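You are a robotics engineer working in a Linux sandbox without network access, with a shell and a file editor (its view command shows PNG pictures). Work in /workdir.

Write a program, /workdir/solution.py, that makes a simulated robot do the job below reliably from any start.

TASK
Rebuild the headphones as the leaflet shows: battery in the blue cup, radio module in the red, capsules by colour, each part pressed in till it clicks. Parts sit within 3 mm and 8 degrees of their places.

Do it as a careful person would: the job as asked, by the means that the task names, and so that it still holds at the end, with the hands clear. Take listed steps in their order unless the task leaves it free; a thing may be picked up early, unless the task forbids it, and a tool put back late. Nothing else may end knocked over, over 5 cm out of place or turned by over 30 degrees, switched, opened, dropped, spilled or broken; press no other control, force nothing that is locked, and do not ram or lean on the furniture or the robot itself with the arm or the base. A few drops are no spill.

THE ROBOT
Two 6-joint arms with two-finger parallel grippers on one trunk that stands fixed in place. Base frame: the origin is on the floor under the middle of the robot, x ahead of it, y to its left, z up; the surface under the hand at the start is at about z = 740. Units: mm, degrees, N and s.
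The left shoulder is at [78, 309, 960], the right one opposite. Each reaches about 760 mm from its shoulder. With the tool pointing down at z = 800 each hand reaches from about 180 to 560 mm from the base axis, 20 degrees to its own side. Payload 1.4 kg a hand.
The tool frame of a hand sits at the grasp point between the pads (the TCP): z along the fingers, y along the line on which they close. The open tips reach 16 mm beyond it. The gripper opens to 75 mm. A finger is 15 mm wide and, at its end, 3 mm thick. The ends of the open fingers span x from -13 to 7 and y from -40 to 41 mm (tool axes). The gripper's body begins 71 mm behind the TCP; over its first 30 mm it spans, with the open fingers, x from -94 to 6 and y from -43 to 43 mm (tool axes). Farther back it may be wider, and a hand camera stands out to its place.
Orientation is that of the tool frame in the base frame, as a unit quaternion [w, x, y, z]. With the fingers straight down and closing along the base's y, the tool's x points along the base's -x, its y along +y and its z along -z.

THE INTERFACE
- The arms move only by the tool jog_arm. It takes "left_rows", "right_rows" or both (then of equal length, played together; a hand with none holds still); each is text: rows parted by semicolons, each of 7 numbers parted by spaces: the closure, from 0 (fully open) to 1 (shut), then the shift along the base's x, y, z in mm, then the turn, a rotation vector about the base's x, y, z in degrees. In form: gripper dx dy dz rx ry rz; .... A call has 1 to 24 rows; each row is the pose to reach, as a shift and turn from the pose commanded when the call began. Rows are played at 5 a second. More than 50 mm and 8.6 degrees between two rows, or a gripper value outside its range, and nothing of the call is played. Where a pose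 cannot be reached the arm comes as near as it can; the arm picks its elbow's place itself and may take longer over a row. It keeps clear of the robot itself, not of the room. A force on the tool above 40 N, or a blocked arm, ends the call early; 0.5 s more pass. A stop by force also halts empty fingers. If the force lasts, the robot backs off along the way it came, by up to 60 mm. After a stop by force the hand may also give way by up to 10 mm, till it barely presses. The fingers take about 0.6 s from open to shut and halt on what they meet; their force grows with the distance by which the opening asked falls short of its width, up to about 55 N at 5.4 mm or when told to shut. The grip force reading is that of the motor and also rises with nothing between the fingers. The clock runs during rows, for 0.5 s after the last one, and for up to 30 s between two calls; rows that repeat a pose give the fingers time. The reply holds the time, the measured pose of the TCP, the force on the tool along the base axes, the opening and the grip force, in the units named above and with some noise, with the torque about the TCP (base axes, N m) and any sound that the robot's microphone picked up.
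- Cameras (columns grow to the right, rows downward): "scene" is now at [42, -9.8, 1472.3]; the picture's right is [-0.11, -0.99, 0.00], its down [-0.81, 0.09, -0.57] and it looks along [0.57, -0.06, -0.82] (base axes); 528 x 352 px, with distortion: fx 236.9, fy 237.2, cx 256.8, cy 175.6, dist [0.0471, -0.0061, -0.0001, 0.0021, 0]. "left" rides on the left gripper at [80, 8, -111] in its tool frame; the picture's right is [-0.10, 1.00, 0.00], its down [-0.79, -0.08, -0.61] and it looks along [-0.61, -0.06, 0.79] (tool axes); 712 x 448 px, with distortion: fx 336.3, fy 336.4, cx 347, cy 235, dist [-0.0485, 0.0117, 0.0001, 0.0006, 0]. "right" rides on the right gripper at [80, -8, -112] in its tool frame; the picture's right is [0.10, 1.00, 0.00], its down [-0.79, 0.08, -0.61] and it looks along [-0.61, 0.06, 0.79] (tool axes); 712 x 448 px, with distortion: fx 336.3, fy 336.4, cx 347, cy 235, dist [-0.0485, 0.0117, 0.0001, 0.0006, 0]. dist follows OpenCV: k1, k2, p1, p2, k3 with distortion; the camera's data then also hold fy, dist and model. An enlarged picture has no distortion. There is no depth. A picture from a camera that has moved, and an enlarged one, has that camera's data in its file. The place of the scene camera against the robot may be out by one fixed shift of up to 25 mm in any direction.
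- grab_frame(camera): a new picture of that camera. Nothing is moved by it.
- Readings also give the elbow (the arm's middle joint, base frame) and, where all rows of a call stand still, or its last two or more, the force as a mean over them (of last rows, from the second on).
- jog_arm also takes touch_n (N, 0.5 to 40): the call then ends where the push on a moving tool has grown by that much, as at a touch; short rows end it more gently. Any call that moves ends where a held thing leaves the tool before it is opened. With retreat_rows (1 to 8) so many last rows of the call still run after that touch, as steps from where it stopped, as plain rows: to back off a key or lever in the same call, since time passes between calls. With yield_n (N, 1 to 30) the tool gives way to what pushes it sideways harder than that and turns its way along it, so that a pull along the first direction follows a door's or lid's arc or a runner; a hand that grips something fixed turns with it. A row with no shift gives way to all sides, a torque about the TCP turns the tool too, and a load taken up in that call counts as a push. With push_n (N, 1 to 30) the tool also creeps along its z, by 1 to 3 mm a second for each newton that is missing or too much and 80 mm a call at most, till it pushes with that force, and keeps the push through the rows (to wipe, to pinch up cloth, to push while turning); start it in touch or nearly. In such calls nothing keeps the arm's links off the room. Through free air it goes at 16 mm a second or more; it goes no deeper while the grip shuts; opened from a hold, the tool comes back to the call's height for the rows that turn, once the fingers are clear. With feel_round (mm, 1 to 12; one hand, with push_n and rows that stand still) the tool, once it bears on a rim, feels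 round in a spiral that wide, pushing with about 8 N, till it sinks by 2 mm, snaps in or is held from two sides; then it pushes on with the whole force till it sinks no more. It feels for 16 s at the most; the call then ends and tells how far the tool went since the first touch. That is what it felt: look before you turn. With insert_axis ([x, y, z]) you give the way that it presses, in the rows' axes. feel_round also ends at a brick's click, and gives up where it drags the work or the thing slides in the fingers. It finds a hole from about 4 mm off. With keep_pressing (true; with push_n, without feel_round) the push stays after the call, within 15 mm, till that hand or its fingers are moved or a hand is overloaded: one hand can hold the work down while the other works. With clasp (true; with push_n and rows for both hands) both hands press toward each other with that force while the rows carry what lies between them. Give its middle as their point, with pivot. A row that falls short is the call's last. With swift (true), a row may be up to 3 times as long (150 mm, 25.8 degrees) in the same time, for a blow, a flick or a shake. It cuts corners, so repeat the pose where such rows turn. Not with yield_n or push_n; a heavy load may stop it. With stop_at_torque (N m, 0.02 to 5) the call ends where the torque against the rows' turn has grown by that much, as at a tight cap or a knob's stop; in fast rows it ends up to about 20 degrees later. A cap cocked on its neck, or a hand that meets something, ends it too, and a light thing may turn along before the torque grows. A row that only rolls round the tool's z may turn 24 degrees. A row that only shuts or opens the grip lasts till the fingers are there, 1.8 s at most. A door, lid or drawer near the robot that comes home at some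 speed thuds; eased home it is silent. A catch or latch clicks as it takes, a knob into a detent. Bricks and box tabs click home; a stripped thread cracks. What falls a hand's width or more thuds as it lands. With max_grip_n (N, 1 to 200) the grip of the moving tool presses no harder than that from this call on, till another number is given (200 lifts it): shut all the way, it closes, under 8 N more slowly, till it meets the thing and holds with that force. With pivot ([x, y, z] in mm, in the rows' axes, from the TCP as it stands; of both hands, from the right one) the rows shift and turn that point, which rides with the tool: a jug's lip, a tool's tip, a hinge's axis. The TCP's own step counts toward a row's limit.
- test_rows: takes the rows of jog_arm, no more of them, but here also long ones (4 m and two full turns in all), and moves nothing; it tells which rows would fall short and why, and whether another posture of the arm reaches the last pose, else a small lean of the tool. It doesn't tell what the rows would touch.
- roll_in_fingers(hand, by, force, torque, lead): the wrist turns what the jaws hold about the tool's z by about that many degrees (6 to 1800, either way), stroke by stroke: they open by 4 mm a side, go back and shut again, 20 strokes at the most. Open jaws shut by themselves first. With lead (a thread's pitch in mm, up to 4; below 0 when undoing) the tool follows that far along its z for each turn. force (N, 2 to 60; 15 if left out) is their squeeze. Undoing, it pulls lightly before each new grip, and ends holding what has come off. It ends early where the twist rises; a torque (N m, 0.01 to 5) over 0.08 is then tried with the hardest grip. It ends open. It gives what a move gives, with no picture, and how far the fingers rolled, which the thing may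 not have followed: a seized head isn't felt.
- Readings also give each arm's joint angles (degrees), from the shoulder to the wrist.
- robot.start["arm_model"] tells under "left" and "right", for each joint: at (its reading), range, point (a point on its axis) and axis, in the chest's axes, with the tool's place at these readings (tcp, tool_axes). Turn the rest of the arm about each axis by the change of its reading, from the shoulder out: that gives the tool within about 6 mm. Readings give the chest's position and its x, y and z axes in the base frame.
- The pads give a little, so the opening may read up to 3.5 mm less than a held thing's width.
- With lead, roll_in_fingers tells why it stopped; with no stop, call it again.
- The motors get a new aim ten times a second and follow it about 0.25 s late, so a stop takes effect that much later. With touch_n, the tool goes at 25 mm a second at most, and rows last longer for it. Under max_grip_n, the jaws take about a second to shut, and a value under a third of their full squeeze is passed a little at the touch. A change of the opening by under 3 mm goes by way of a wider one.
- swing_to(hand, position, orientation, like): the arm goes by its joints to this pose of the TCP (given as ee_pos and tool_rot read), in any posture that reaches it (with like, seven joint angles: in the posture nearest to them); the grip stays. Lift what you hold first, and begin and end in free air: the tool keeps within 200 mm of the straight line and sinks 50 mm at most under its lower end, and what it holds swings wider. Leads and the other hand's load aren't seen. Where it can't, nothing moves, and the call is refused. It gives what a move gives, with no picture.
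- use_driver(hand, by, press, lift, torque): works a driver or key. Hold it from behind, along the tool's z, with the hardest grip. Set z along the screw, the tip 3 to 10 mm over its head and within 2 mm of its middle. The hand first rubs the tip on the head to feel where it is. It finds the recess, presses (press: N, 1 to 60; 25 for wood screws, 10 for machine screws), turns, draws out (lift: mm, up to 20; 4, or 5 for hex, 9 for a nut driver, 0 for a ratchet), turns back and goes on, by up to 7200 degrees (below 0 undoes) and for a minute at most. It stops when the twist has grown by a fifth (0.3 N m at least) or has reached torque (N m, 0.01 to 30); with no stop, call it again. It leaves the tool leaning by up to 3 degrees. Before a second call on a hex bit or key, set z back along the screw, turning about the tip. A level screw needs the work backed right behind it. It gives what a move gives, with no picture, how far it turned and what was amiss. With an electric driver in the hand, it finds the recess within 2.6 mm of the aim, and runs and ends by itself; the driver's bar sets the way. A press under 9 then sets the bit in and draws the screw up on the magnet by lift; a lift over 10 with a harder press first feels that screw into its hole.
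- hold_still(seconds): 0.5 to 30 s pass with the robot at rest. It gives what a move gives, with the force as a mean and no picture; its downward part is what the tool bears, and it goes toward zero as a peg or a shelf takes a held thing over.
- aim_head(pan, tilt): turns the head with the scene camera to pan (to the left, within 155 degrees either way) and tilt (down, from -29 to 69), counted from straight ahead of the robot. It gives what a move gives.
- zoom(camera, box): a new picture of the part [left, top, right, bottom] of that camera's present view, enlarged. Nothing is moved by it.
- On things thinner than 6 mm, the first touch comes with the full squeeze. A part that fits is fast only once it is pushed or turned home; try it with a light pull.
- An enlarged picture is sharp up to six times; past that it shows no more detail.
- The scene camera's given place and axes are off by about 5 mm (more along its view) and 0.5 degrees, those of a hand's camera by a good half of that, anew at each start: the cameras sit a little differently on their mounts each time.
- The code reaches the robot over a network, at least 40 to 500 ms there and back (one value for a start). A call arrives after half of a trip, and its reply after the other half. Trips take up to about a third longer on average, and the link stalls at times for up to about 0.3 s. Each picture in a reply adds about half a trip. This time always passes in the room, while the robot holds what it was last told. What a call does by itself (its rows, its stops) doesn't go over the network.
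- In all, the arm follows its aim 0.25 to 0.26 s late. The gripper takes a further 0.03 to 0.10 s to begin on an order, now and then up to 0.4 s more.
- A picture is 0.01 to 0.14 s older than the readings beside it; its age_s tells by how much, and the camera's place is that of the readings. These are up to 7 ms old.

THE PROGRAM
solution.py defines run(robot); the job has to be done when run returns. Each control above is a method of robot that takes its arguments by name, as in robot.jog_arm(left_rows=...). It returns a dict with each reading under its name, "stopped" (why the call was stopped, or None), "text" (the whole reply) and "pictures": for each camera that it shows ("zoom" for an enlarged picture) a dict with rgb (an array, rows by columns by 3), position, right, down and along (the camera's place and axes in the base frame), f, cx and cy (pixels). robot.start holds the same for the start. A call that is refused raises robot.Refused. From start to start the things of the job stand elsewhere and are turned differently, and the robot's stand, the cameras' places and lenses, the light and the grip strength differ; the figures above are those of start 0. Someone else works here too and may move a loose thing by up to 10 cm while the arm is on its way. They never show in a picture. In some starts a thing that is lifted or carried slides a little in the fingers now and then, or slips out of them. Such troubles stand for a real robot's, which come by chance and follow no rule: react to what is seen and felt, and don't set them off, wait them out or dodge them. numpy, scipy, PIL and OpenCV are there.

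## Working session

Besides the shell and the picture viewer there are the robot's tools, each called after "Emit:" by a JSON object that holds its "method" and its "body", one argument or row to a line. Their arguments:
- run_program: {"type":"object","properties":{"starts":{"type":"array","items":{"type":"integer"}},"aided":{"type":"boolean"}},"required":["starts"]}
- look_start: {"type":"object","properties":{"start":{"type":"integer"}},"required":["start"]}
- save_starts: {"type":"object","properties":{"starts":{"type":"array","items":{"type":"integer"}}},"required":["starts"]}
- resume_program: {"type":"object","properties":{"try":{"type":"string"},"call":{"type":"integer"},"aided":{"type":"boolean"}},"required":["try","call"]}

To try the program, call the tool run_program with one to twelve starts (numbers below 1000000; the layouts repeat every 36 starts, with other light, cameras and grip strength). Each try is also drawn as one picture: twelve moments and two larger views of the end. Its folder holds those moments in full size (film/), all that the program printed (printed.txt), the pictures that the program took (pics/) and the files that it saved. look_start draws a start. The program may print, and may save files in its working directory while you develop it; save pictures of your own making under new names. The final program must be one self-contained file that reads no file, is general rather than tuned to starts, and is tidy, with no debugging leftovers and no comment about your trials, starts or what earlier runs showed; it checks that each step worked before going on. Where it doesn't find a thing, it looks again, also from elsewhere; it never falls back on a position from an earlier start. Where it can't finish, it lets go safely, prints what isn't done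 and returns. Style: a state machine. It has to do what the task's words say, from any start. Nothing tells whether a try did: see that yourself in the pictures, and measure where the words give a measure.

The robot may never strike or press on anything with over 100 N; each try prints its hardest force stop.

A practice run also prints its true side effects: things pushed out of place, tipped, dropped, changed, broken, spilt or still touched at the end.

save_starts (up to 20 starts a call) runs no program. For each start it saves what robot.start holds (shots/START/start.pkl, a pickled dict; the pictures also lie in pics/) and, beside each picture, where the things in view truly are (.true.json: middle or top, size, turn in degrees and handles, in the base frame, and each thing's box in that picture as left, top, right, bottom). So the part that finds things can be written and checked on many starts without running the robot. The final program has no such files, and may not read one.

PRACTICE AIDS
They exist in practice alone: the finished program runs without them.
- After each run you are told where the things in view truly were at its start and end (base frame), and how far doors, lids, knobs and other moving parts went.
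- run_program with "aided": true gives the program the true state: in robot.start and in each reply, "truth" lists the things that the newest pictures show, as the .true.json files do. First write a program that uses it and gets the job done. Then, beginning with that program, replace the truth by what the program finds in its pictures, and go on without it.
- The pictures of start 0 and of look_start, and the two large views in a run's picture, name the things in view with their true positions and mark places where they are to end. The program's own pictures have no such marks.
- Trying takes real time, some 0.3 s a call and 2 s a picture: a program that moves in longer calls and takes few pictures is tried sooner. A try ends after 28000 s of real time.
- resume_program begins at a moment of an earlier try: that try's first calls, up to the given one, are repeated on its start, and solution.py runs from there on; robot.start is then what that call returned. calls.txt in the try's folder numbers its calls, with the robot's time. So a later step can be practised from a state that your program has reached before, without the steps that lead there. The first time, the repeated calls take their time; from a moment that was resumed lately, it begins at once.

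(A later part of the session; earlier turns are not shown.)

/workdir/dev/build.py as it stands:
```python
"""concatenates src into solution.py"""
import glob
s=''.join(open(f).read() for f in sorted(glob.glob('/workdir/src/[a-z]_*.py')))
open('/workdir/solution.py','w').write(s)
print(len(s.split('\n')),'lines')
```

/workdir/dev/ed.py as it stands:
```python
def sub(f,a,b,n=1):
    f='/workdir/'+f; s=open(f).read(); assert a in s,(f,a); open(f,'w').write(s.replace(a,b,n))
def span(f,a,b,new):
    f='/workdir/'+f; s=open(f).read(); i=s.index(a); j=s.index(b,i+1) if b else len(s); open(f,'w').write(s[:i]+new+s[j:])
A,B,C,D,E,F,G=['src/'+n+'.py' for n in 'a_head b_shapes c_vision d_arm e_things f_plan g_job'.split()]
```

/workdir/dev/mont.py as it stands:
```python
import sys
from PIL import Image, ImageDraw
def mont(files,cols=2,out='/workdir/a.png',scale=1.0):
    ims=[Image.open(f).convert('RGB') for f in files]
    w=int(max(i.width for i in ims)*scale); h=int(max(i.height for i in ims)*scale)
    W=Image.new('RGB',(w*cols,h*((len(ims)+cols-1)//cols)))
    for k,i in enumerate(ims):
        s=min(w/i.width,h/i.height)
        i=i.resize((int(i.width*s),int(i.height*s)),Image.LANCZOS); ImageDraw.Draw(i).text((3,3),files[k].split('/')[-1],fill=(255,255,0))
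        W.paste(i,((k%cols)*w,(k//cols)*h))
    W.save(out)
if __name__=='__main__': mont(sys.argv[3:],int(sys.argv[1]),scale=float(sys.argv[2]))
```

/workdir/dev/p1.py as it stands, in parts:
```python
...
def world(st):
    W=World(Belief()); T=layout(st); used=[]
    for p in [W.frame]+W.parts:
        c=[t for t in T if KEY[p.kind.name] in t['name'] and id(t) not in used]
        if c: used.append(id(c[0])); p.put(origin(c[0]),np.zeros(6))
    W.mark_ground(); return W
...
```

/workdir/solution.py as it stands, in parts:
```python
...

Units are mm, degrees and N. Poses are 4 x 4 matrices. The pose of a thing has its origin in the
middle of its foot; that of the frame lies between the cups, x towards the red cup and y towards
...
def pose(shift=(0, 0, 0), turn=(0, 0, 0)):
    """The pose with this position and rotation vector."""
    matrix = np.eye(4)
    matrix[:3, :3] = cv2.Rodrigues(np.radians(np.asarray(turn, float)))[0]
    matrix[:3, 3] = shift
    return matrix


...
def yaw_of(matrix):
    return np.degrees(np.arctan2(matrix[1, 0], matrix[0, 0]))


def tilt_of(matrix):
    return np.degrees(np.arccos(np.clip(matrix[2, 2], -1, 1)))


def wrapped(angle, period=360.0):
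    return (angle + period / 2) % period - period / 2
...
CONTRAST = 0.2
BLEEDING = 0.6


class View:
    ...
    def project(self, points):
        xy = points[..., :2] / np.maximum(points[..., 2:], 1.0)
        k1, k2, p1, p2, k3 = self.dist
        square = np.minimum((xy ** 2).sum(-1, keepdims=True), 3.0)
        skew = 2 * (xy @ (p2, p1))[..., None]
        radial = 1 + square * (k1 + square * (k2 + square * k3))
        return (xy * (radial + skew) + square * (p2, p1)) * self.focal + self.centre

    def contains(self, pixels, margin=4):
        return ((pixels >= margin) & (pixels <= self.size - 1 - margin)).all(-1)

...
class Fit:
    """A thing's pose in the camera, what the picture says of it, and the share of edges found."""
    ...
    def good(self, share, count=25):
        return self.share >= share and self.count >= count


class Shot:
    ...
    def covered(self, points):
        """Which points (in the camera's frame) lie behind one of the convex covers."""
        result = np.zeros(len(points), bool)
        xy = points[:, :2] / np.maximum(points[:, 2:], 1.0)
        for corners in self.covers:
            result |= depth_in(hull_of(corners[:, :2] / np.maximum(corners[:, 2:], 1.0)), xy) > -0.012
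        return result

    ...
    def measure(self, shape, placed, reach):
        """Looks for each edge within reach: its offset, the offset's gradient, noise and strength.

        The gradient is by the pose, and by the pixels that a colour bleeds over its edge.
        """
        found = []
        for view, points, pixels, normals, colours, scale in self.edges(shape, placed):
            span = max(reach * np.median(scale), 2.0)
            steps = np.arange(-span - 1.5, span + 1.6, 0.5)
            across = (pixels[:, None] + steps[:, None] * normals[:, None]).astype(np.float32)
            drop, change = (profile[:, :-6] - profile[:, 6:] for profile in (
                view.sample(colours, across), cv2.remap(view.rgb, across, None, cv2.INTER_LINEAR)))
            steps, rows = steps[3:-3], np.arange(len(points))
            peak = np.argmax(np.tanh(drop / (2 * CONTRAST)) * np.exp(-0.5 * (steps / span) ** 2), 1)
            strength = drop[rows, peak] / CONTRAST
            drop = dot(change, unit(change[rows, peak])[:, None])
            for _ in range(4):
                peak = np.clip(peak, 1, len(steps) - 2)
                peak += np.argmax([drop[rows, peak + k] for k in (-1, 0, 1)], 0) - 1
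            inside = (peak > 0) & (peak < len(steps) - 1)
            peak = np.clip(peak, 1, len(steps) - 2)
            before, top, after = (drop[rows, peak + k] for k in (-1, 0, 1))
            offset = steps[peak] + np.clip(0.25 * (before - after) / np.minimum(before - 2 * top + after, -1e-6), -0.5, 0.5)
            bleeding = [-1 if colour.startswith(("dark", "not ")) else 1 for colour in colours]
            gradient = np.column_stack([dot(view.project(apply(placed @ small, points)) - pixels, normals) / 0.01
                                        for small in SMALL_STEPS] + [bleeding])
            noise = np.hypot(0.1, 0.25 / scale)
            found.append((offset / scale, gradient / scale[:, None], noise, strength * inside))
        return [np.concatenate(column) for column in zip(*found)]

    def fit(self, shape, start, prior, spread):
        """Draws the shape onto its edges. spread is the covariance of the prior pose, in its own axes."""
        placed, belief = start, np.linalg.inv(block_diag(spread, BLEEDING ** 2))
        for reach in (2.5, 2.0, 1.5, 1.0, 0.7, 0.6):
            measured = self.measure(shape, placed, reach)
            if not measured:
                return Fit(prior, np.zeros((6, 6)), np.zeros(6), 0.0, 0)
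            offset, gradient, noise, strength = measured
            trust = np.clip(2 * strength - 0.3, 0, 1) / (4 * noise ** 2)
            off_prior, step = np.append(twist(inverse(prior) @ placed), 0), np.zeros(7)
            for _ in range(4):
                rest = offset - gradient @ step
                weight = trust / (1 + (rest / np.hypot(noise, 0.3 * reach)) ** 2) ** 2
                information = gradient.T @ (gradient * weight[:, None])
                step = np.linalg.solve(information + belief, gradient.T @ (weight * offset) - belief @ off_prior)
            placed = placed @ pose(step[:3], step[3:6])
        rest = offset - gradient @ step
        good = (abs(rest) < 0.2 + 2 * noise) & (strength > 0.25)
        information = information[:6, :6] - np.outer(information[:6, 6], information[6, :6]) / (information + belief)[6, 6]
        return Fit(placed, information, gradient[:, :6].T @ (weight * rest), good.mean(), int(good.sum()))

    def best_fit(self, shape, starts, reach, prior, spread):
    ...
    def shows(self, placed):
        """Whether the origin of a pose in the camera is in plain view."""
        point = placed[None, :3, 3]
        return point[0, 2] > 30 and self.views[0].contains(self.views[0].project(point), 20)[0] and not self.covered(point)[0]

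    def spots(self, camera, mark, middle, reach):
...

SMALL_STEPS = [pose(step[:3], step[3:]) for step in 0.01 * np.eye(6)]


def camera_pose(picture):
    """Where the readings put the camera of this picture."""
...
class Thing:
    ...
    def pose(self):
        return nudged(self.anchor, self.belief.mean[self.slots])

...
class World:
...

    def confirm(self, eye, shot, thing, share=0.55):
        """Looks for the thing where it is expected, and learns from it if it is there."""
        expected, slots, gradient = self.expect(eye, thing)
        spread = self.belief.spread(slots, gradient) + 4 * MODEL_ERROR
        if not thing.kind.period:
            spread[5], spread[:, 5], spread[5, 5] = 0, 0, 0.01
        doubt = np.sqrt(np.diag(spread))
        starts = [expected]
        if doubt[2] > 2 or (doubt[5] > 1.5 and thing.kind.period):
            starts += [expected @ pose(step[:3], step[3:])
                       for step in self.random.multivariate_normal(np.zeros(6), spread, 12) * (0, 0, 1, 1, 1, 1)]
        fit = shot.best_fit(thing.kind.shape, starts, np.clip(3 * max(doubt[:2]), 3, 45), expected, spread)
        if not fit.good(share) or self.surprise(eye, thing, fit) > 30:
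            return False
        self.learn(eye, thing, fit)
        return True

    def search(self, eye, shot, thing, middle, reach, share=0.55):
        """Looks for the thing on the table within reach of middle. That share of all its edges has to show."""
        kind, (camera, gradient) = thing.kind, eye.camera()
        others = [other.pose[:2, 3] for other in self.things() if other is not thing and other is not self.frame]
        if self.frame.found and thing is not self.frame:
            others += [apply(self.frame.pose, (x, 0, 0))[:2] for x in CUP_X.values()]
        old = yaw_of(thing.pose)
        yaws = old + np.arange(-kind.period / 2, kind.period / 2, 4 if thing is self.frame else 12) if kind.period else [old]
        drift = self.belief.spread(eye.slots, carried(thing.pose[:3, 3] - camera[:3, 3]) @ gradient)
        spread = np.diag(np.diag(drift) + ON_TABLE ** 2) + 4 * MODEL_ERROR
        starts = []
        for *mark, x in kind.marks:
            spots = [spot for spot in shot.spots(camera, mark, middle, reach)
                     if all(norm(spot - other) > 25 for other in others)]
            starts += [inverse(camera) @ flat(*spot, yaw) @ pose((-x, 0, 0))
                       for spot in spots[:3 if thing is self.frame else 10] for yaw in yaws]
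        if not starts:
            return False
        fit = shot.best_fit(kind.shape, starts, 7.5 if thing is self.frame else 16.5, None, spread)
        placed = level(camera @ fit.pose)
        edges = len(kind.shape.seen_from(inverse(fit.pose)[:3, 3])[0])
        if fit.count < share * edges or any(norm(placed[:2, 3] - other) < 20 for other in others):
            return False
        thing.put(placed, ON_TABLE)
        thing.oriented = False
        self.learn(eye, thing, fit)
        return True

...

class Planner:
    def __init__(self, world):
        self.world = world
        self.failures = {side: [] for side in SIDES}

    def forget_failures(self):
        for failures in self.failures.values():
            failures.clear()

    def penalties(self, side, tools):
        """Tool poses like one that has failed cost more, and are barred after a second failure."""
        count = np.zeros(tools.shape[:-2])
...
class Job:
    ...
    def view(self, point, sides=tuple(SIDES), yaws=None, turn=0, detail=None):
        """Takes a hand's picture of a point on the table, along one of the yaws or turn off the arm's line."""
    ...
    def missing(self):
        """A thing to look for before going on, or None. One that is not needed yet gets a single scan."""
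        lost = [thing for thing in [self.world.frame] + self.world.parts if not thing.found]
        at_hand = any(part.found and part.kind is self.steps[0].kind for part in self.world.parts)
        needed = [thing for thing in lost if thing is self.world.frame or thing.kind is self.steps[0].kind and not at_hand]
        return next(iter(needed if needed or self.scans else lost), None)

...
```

```bash
cd /workdir/dev; python3 - <<'E'
from ed import *
sub(A,'''def tilt_of(matrix):
    return np.degrees(np.arccos(np.clip(matrix[2, 2], -1, 1)))


''','')
sub(C,'''            offset = steps[peak] + np.clip(0.25 * (before - after) / np.minimum(before - 2 * top + after, -1e-6), -0.5, 0.5)
''','''            curvature = np.minimum(before - 2 * top + after, -1e-6)
            offset = steps[peak] + np.clip(0.25 * (before - after) / curvature, -0.5, 0.5)
''')
sub(C,'''        information = information[:6, :6] - np.outer(information[:6, 6], information[6, :6]) / (information + belief)[6, 6]
        return Fit(placed, information, gradient[:, :6].T @ (weight * rest), good.mean(), int(good.sum()))
''','''        blurred = np.outer(information[:6, 6], information[6, :6]) / (information + belief)[6, 6]
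        pull = gradient[:, :6].T @ (weight * rest)
        return Fit(placed, information[:6, :6] - blurred, pull, good.mean(), int(good.sum()))
''')
sub(C,'''        point = placed[None, :3, 3]
        return point[0, 2] > 30 and self.views[0].contains(self.views[0].project(point), 20)[0] and not self.covered(point)[0]
''','''        point, view = placed[None, :3, 3], self.views[0]
        return point[0, 2] > 30 and view.contains(view.project(point), 20)[0] and not self.covered(point)[0]
''')
sub(C,'''SMALL_STEPS = [pose(step[:3], step[3:]) for step in 0.01 * np.eye(6)]


''','')
sub(C,'''BLEEDING = 0.6
''','''BLEEDING = 0.6
SMALL_STEPS = [pose(step[:3], step[3:]) for step in 0.01 * np.eye(6)]
''')
sub(E,'''        old = yaw_of(thing.pose)
        yaws = old + np.arange(-kind.period / 2, kind.period / 2, 4 if thing is self.frame else 12) if kind.period else [old]
''','''        turns = np.arange(-kind.period / 2, kind.period / 2, 4 if thing is self.frame else 12)
        yaws = yaw_of(thing.pose) + (turns if kind.period else np.zeros(1))
''')
sub(E,'def confirm(self, eye, shot, thing, share=0.55):','def confirm(self, eye, shot, thing, share=0.5):')
sub(G,'''        lost = [thing for thing in [self.world.frame] + self.world.parts if not thing.found]
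        at_hand = any(part.found and part.kind is self.steps[0].kind for part in self.world.parts)
        needed = [thing for thing in lost if thing is self.world.frame or thing.kind is self.steps[0].kind and not at_hand]
''','''        frame, parts, kind = self.world.frame, self.world.parts, self.steps[0].kind
        lost = [thing for thing in [frame] + parts if not thing.found]
        at_hand = any(part.found and part.kind is kind for part in parts)
        needed = [thing for thing in lost if thing is frame or thing.kind is kind and not at_hand]
''')
sub(F,'''class Planner:
    def __init__''','''class Planner:
    """Chooses the hand and the hold for each step, and the moves that bring things within reach."""

    def __init__''')
sub(A,'''Units are mm, degrees and N. Poses''','''The things are found by fitting their outlines to the pictures, and one filter learns from these
fits both where the things lie and how the arms' readings err. The state machine, Job, then takes
each part to its seat and presses it in till the microphone hears it click.

Units are mm, degrees and N. Poses''')
E
cd ..; python3 dev/build.py; python3 -m py_compile solution.py && echo ok; awk 'length>120{print FILENAME": "FNR": "length}' src/*.py; cd dev; time python3 p1.py 0 1 2>&1 | tail -30
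```

```text
1833 lines
ok
0 l0 r0 l0 r0 l0 r0 l0 r0 [move frame r19 -26,-141,92] r0 3s
1 l10 r0 l0 r0 l0 r0 l32 r0 [move frame r19 -42,-15,-60] r0 3s
real	0m7.041s
user	0m5.742s
sys	0m1.188s
```

Emit:
{"method": "run_program", "body": {
  "starts": [110,111]
}}

```text
start 110: the program ran to its end; ended at 484 s after 354 calls; force stops 0; side effects: none; picture: runs/034_start110/film.png
truly, at the start (base frame, mm): bare headphone frame middle [468.0, -113.0, 753.0], turned -90.0 degrees; headphone battery middle [304.0, -56.0, 746.0], turned 81.0 degrees; radio module middle [237.0, -102.0, 746.0], turned -166.0 degrees; baffle ring middle [395.0, 145.0, 748.0], turned 65.0 degrees; blue speaker capsule middle [261.0, 124.0, 748.0], turned -25.0 degrees; ear pad middle [535.0, 82.0, 753.0], turned -70.0 degrees; baffle ring middle [359.0, -312.0, 748.0], turned 50.0 degrees; red speaker capsule middle [250.0, -242.0, 748.0], turned 75.0 degrees; ear pad middle [490.0, -298.0, 753.0], turned 168.0 degrees; headband cushion middle [299.0, 32.0, 753.0], turned -104.0 degrees; wheelhouse roof middle [395.0, -472.0, 751.0], turned -70.0 degrees; wheelhouse middle [380.0, -545.0, 755.0], turned -105.0 degrees; deckhouse middle [525.0, -515.0, 755.0], turned -28.0 degrees; blue tape gun middle [414.0, 349.0, 769.0], turned 10.0 degrees; model buoy middle [600.0, -590.0, 759.0], turned -90.0 degrees
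truly, at the end (base frame, mm): bare headphone frame middle [471.0, -114.0, 753.0], turned -90.0 degrees; baffle ring middle [415.0, -51.0, 769.0], turned -66.0 degrees; blue speaker capsule middle [415.0, -51.0, 778.0], turned -89.0 degrees; ear pad middle [415.0, -51.0, 788.0], turned -84.0 degrees; baffle ring middle [415.0, -177.0, 769.0], turned 18.0 degrees; red speaker capsule middle [415.0, -177.0, 778.0], turned -14.0 degrees; ear pad middle [415.0, -177.0, 788.0], turned 175.0 degrees; headband cushion middle [560.0, -114.0, 756.0], turned -90.0 degrees; brown carton right bottom flap middle [310.0, 560.0, 744.0], turned to -0.0 degrees (shut 90.0, open 0.0); brown carton back bottom flap middle [306.0, 590.0, 751.0], turned to 0.0 degrees (shut 90.0, open 0.0); wheelhouse middle [380.0, -545.0, 755.0], turned -105.0 degrees; brown carton right wall middle [390.0, 560.0, 744.0], turned to 2.0 degrees (shut 90.0, open 0.0); wheelhouse roof middle [395.0, -472.0, 751.0], turned -70.0 degrees; brown carton back wall middle [390.0, 590.0, 751.0], turned to 178.0 degrees (shut 90.0, open 0.0); brown carton front bottom flap middle [306.0, 730.0, 742.0], turned to 0.0 degrees (shut 90.0, open 0.0); brown carton back top flap middle [474.0, 590.0, 751.0], turned to 0.0 degrees (shut 90.0, open 0.0)
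truly, parts that move: brown carton back bottom flap turns from 90 (shut) to 0 (open) degrees: 0 at the start, 0 to 0 on the way, 0 at the end; brown carton right bottom flap turns from 90 (shut) to 0 (open) degrees: -0 at the start, -0 to -0 on the way, -0 at the end; brown carton right wall turns from 90 (shut) to 0 (open) degrees: 2 at the start, 2 to 2 on the way, 2 at the end; brown carton back wall turns from 90 (shut) to 0 (open) degrees: 178 at the start, 178 to 178 on the way, 178 at the end; brown carton back top flap turns from 90 (shut) to 0 (open) degrees: 0 at the start, 0 to 0 on the way, 0 at the end; brown carton front bottom flap turns from 90 (shut) to 0 (open) degrees: 0 at the start, 0 to 0 on the way, 0 at the end; brown carton right top flap turns from 90 (shut) to 0 (open) degrees: -0 at the start, -0 to -0 on the way, -0 at the end
The headphones are rebuilt.

start 111: the program ran to its end; ended at 640 s after 431 calls; force stops 0; side effects: none; picture: runs/034_start111/film.png
truly, at the start (base frame, mm): bare headphone frame middle [575.0, 10.0, 753.0], turned 6.0 degrees; headphone battery middle [405.0, 51.0, 746.0], turned -127.0 degrees; radio module middle [522.0, -154.0, 746.0], turned 162.0 degrees; baffle ring middle [533.0, 185.0, 748.0], turned -93.0 degrees; blue speaker capsule middle [497.0, 313.0, 748.0], turned -140.0 degrees; ear pad middle [679.0, 260.0, 753.0], turned 60.0 degrees; baffle ring middle [487.0, -246.0, 748.0], turned 27.0 degrees; red speaker capsule middle [379.0, -224.0, 748.0], turned 13.0 degrees; ear pad middle [701.0, -177.0, 753.0], turned 85.0 degrees; headband cushion middle [402.0, -111.0, 753.0], turned 47.0 degrees; wheelhouse roof middle [545.0, -372.0, 751.0], turned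 -70.0 degrees; wheelhouse middle [530.0, -445.0, 755.0], turned -105.0 degrees
truly, at the end (base frame, mm): bare headphone frame middle [505.0, 22.0, 753.0], turned -58.0 degrees; baffle ring middle [425.0, 47.0, 769.0], turned -112.0 degrees; blue speaker capsule middle [425.0, 47.0, 778.0], turned 98.0 degrees; ear pad middle [425.0, 47.0, 788.0], turned -20.0 degrees; baffle ring middle [491.0, -61.0, 769.0], turned -13.0 degrees; red speaker capsule middle [491.0, -61.0, 778.0], turned 144.0 degrees; ear pad middle [491.0, -61.0, 788.0], turned 137.0 degrees; headband cushion middle [581.0, 69.0, 756.0], turned -59.0 degrees; brown carton back bottom flap middle [456.0, 690.0, 751.0], turned to 0.0 degrees (shut 90.0, open 0.0); wheelhouse middle [530.0, -445.0, 755.0], turned -105.0 degrees; blue tape gun middle [564.0, 449.0, 769.0], turned 10.0 degrees; wheelhouse roof middle [545.0, -372.0, 751.0], turned -70.0 degrees; brown carton back wall middle [540.0, 690.0, 751.0], turned to 178.0 degrees (shut 90.0, open 0.0); model sea base middle [572.0, -670.0, 756.0], turned -90.0 degrees; brown carton back top flap middle [624.0, 690.0, 751.0], turned to 0.0 degrees (shut 90.0, open 0.0)
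truly, parts that move: brown carton right wall turns from 90 (shut) to 0 (open) degrees: 2 at the start, 2 to 2 on the way, 2 at the end; brown carton back wall turns from 90 (shut) to 0 (open) degrees: 178 at the start, 178 to 178 on the way, 178 at the end; brown carton right top flap turns from 90 (shut) to 0 (open) degrees: -0 at the start, -0 to -0 on the way, -0 at the end; brown carton back bottom flap turns from 90 (shut) to 0 (open) degrees: 0 at the start, 0 to 0 on the way, 0 at the end; brown carton left bottom flap turns from 90 (shut) to 0 (open) degrees: 0 at the start, 0 to 0 on the way, 0 at the end; brown carton front bottom flap turns from 90 (shut) to 0 (open) degrees: 0 at the start, 0 to 0 on the way, 0 at the end; brown carton right bottom flap turns from 90 (shut) to 0 (open) degrees: -0 at the start, -0 to -0 on the way, -0 at the end; brown carton back top flap turns from 90 (shut) to 0 (open) degrees: 0 at the start, 0 to 0 on the way, 0 at the end
The headphones are rebuilt.
```

```bash
cd /workdir; python3 dev/mont.py 2 1.5 runs/001_start0/z1.png runs/001_start0/z2.png runs/001_start0/z3.png runs/001_start0/z4.png; cp a.png b.png; ls runs/034_start110/ runs/034_start110/pics | head -80
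```

```text
runs/034_start110/:
calls.txt
film
film.png
pics
printed.txt
solution.py

runs/034_start110/pics:
000_left.json
000_left.png
000_right.json
000_right.png
000_scene.json
000_scene.png
006_scene.json
006_scene.png
007_zoom.json
007_zoom.png
008_zoom.json
008_zoom.png
009_zoom.json
009_zoom.png
010_zoom.json
010_zoom.png
015_left.json
015_left.png
019_left.json
019_left.png
024_left.json
024_left.png
032_right.json
032_right.png
036_right.json
036_right.png
040_right.json
040_right.png
044_right.json
044_right.png
047_right.json
047_right.png
053_right.json
053_right.png
058_right.json
058_right.png
062_right.json
062_right.png
077_right.json
077_right.png
082_right.json
082_right.png
085_right.json
085_right.png
091_right.json
091_right.png
097_right.json
097_right.png
100_right.json
100_right.png
114_right.json
114_right.png
121_left.json
121_left.png
125_left.json
125_left.png
130_left.json
130_left.png
136_left.json
136_left.png
140_left.json
140_left.png
155_left.json
155_left.png
162_right.json
162_right.png
165_right.json
165_right.png
171_right.json
171_right.png
175_right.json
```

View /workdir/b.png

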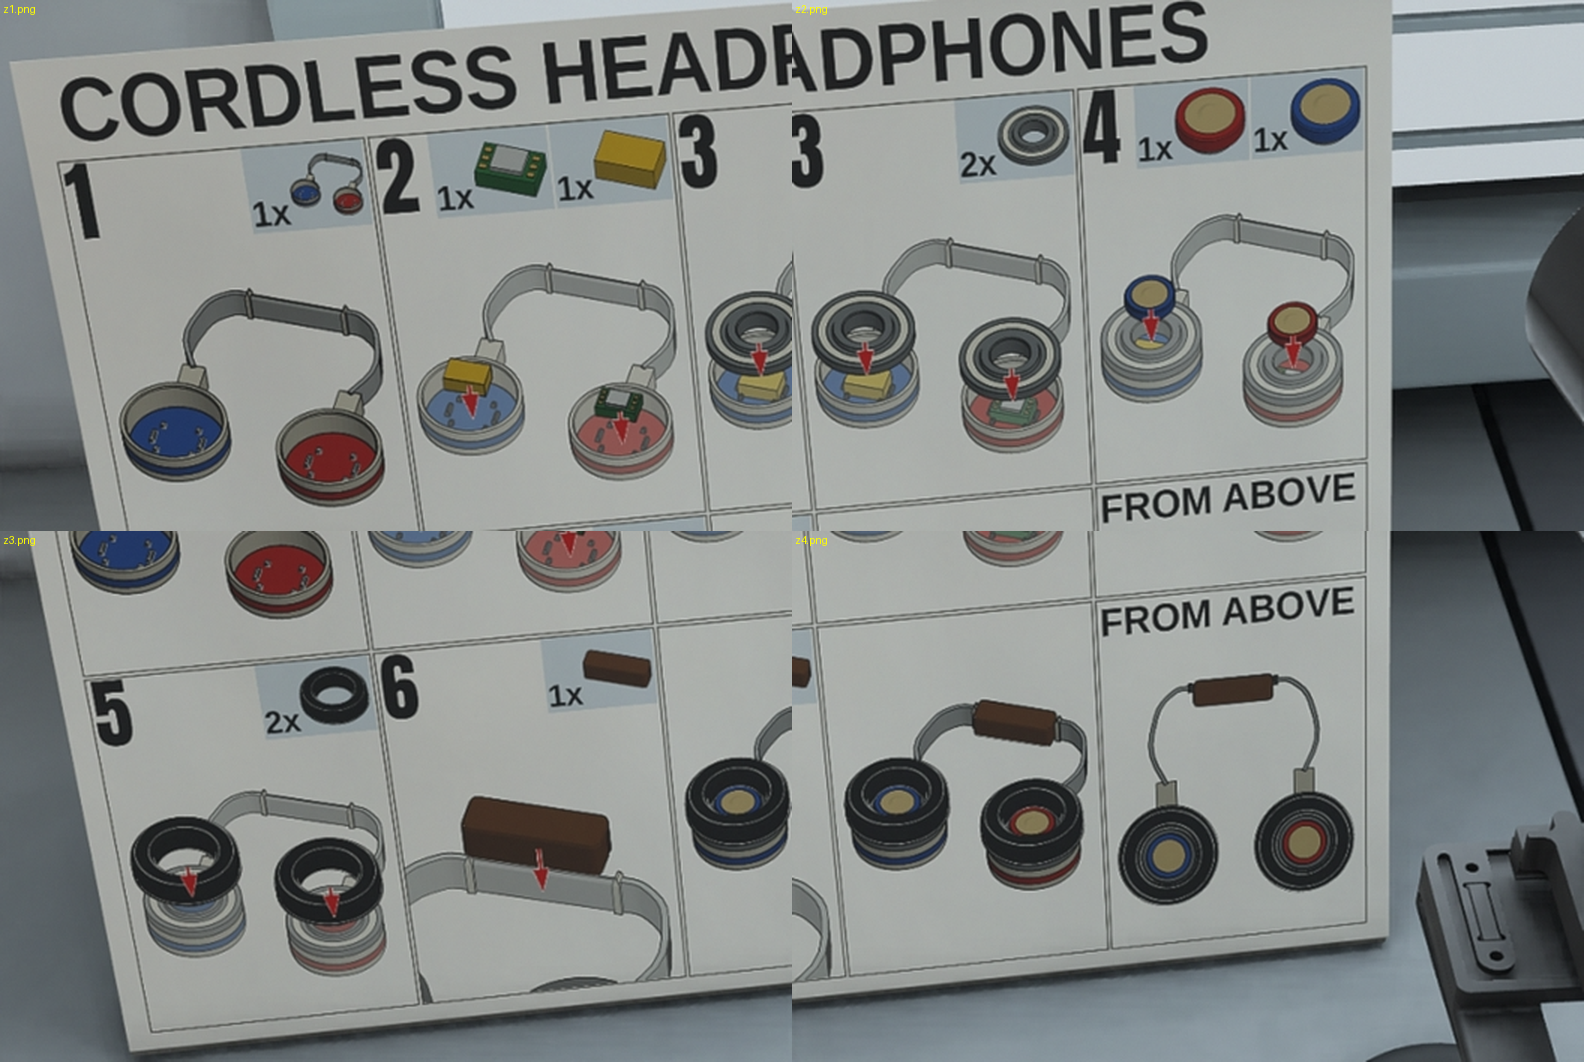

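```bash
cd /workdir; rm -rf src_bak7; cp -r src src_bak7; cp solution.py final_candidate1.py
```

```text
(no output)
```

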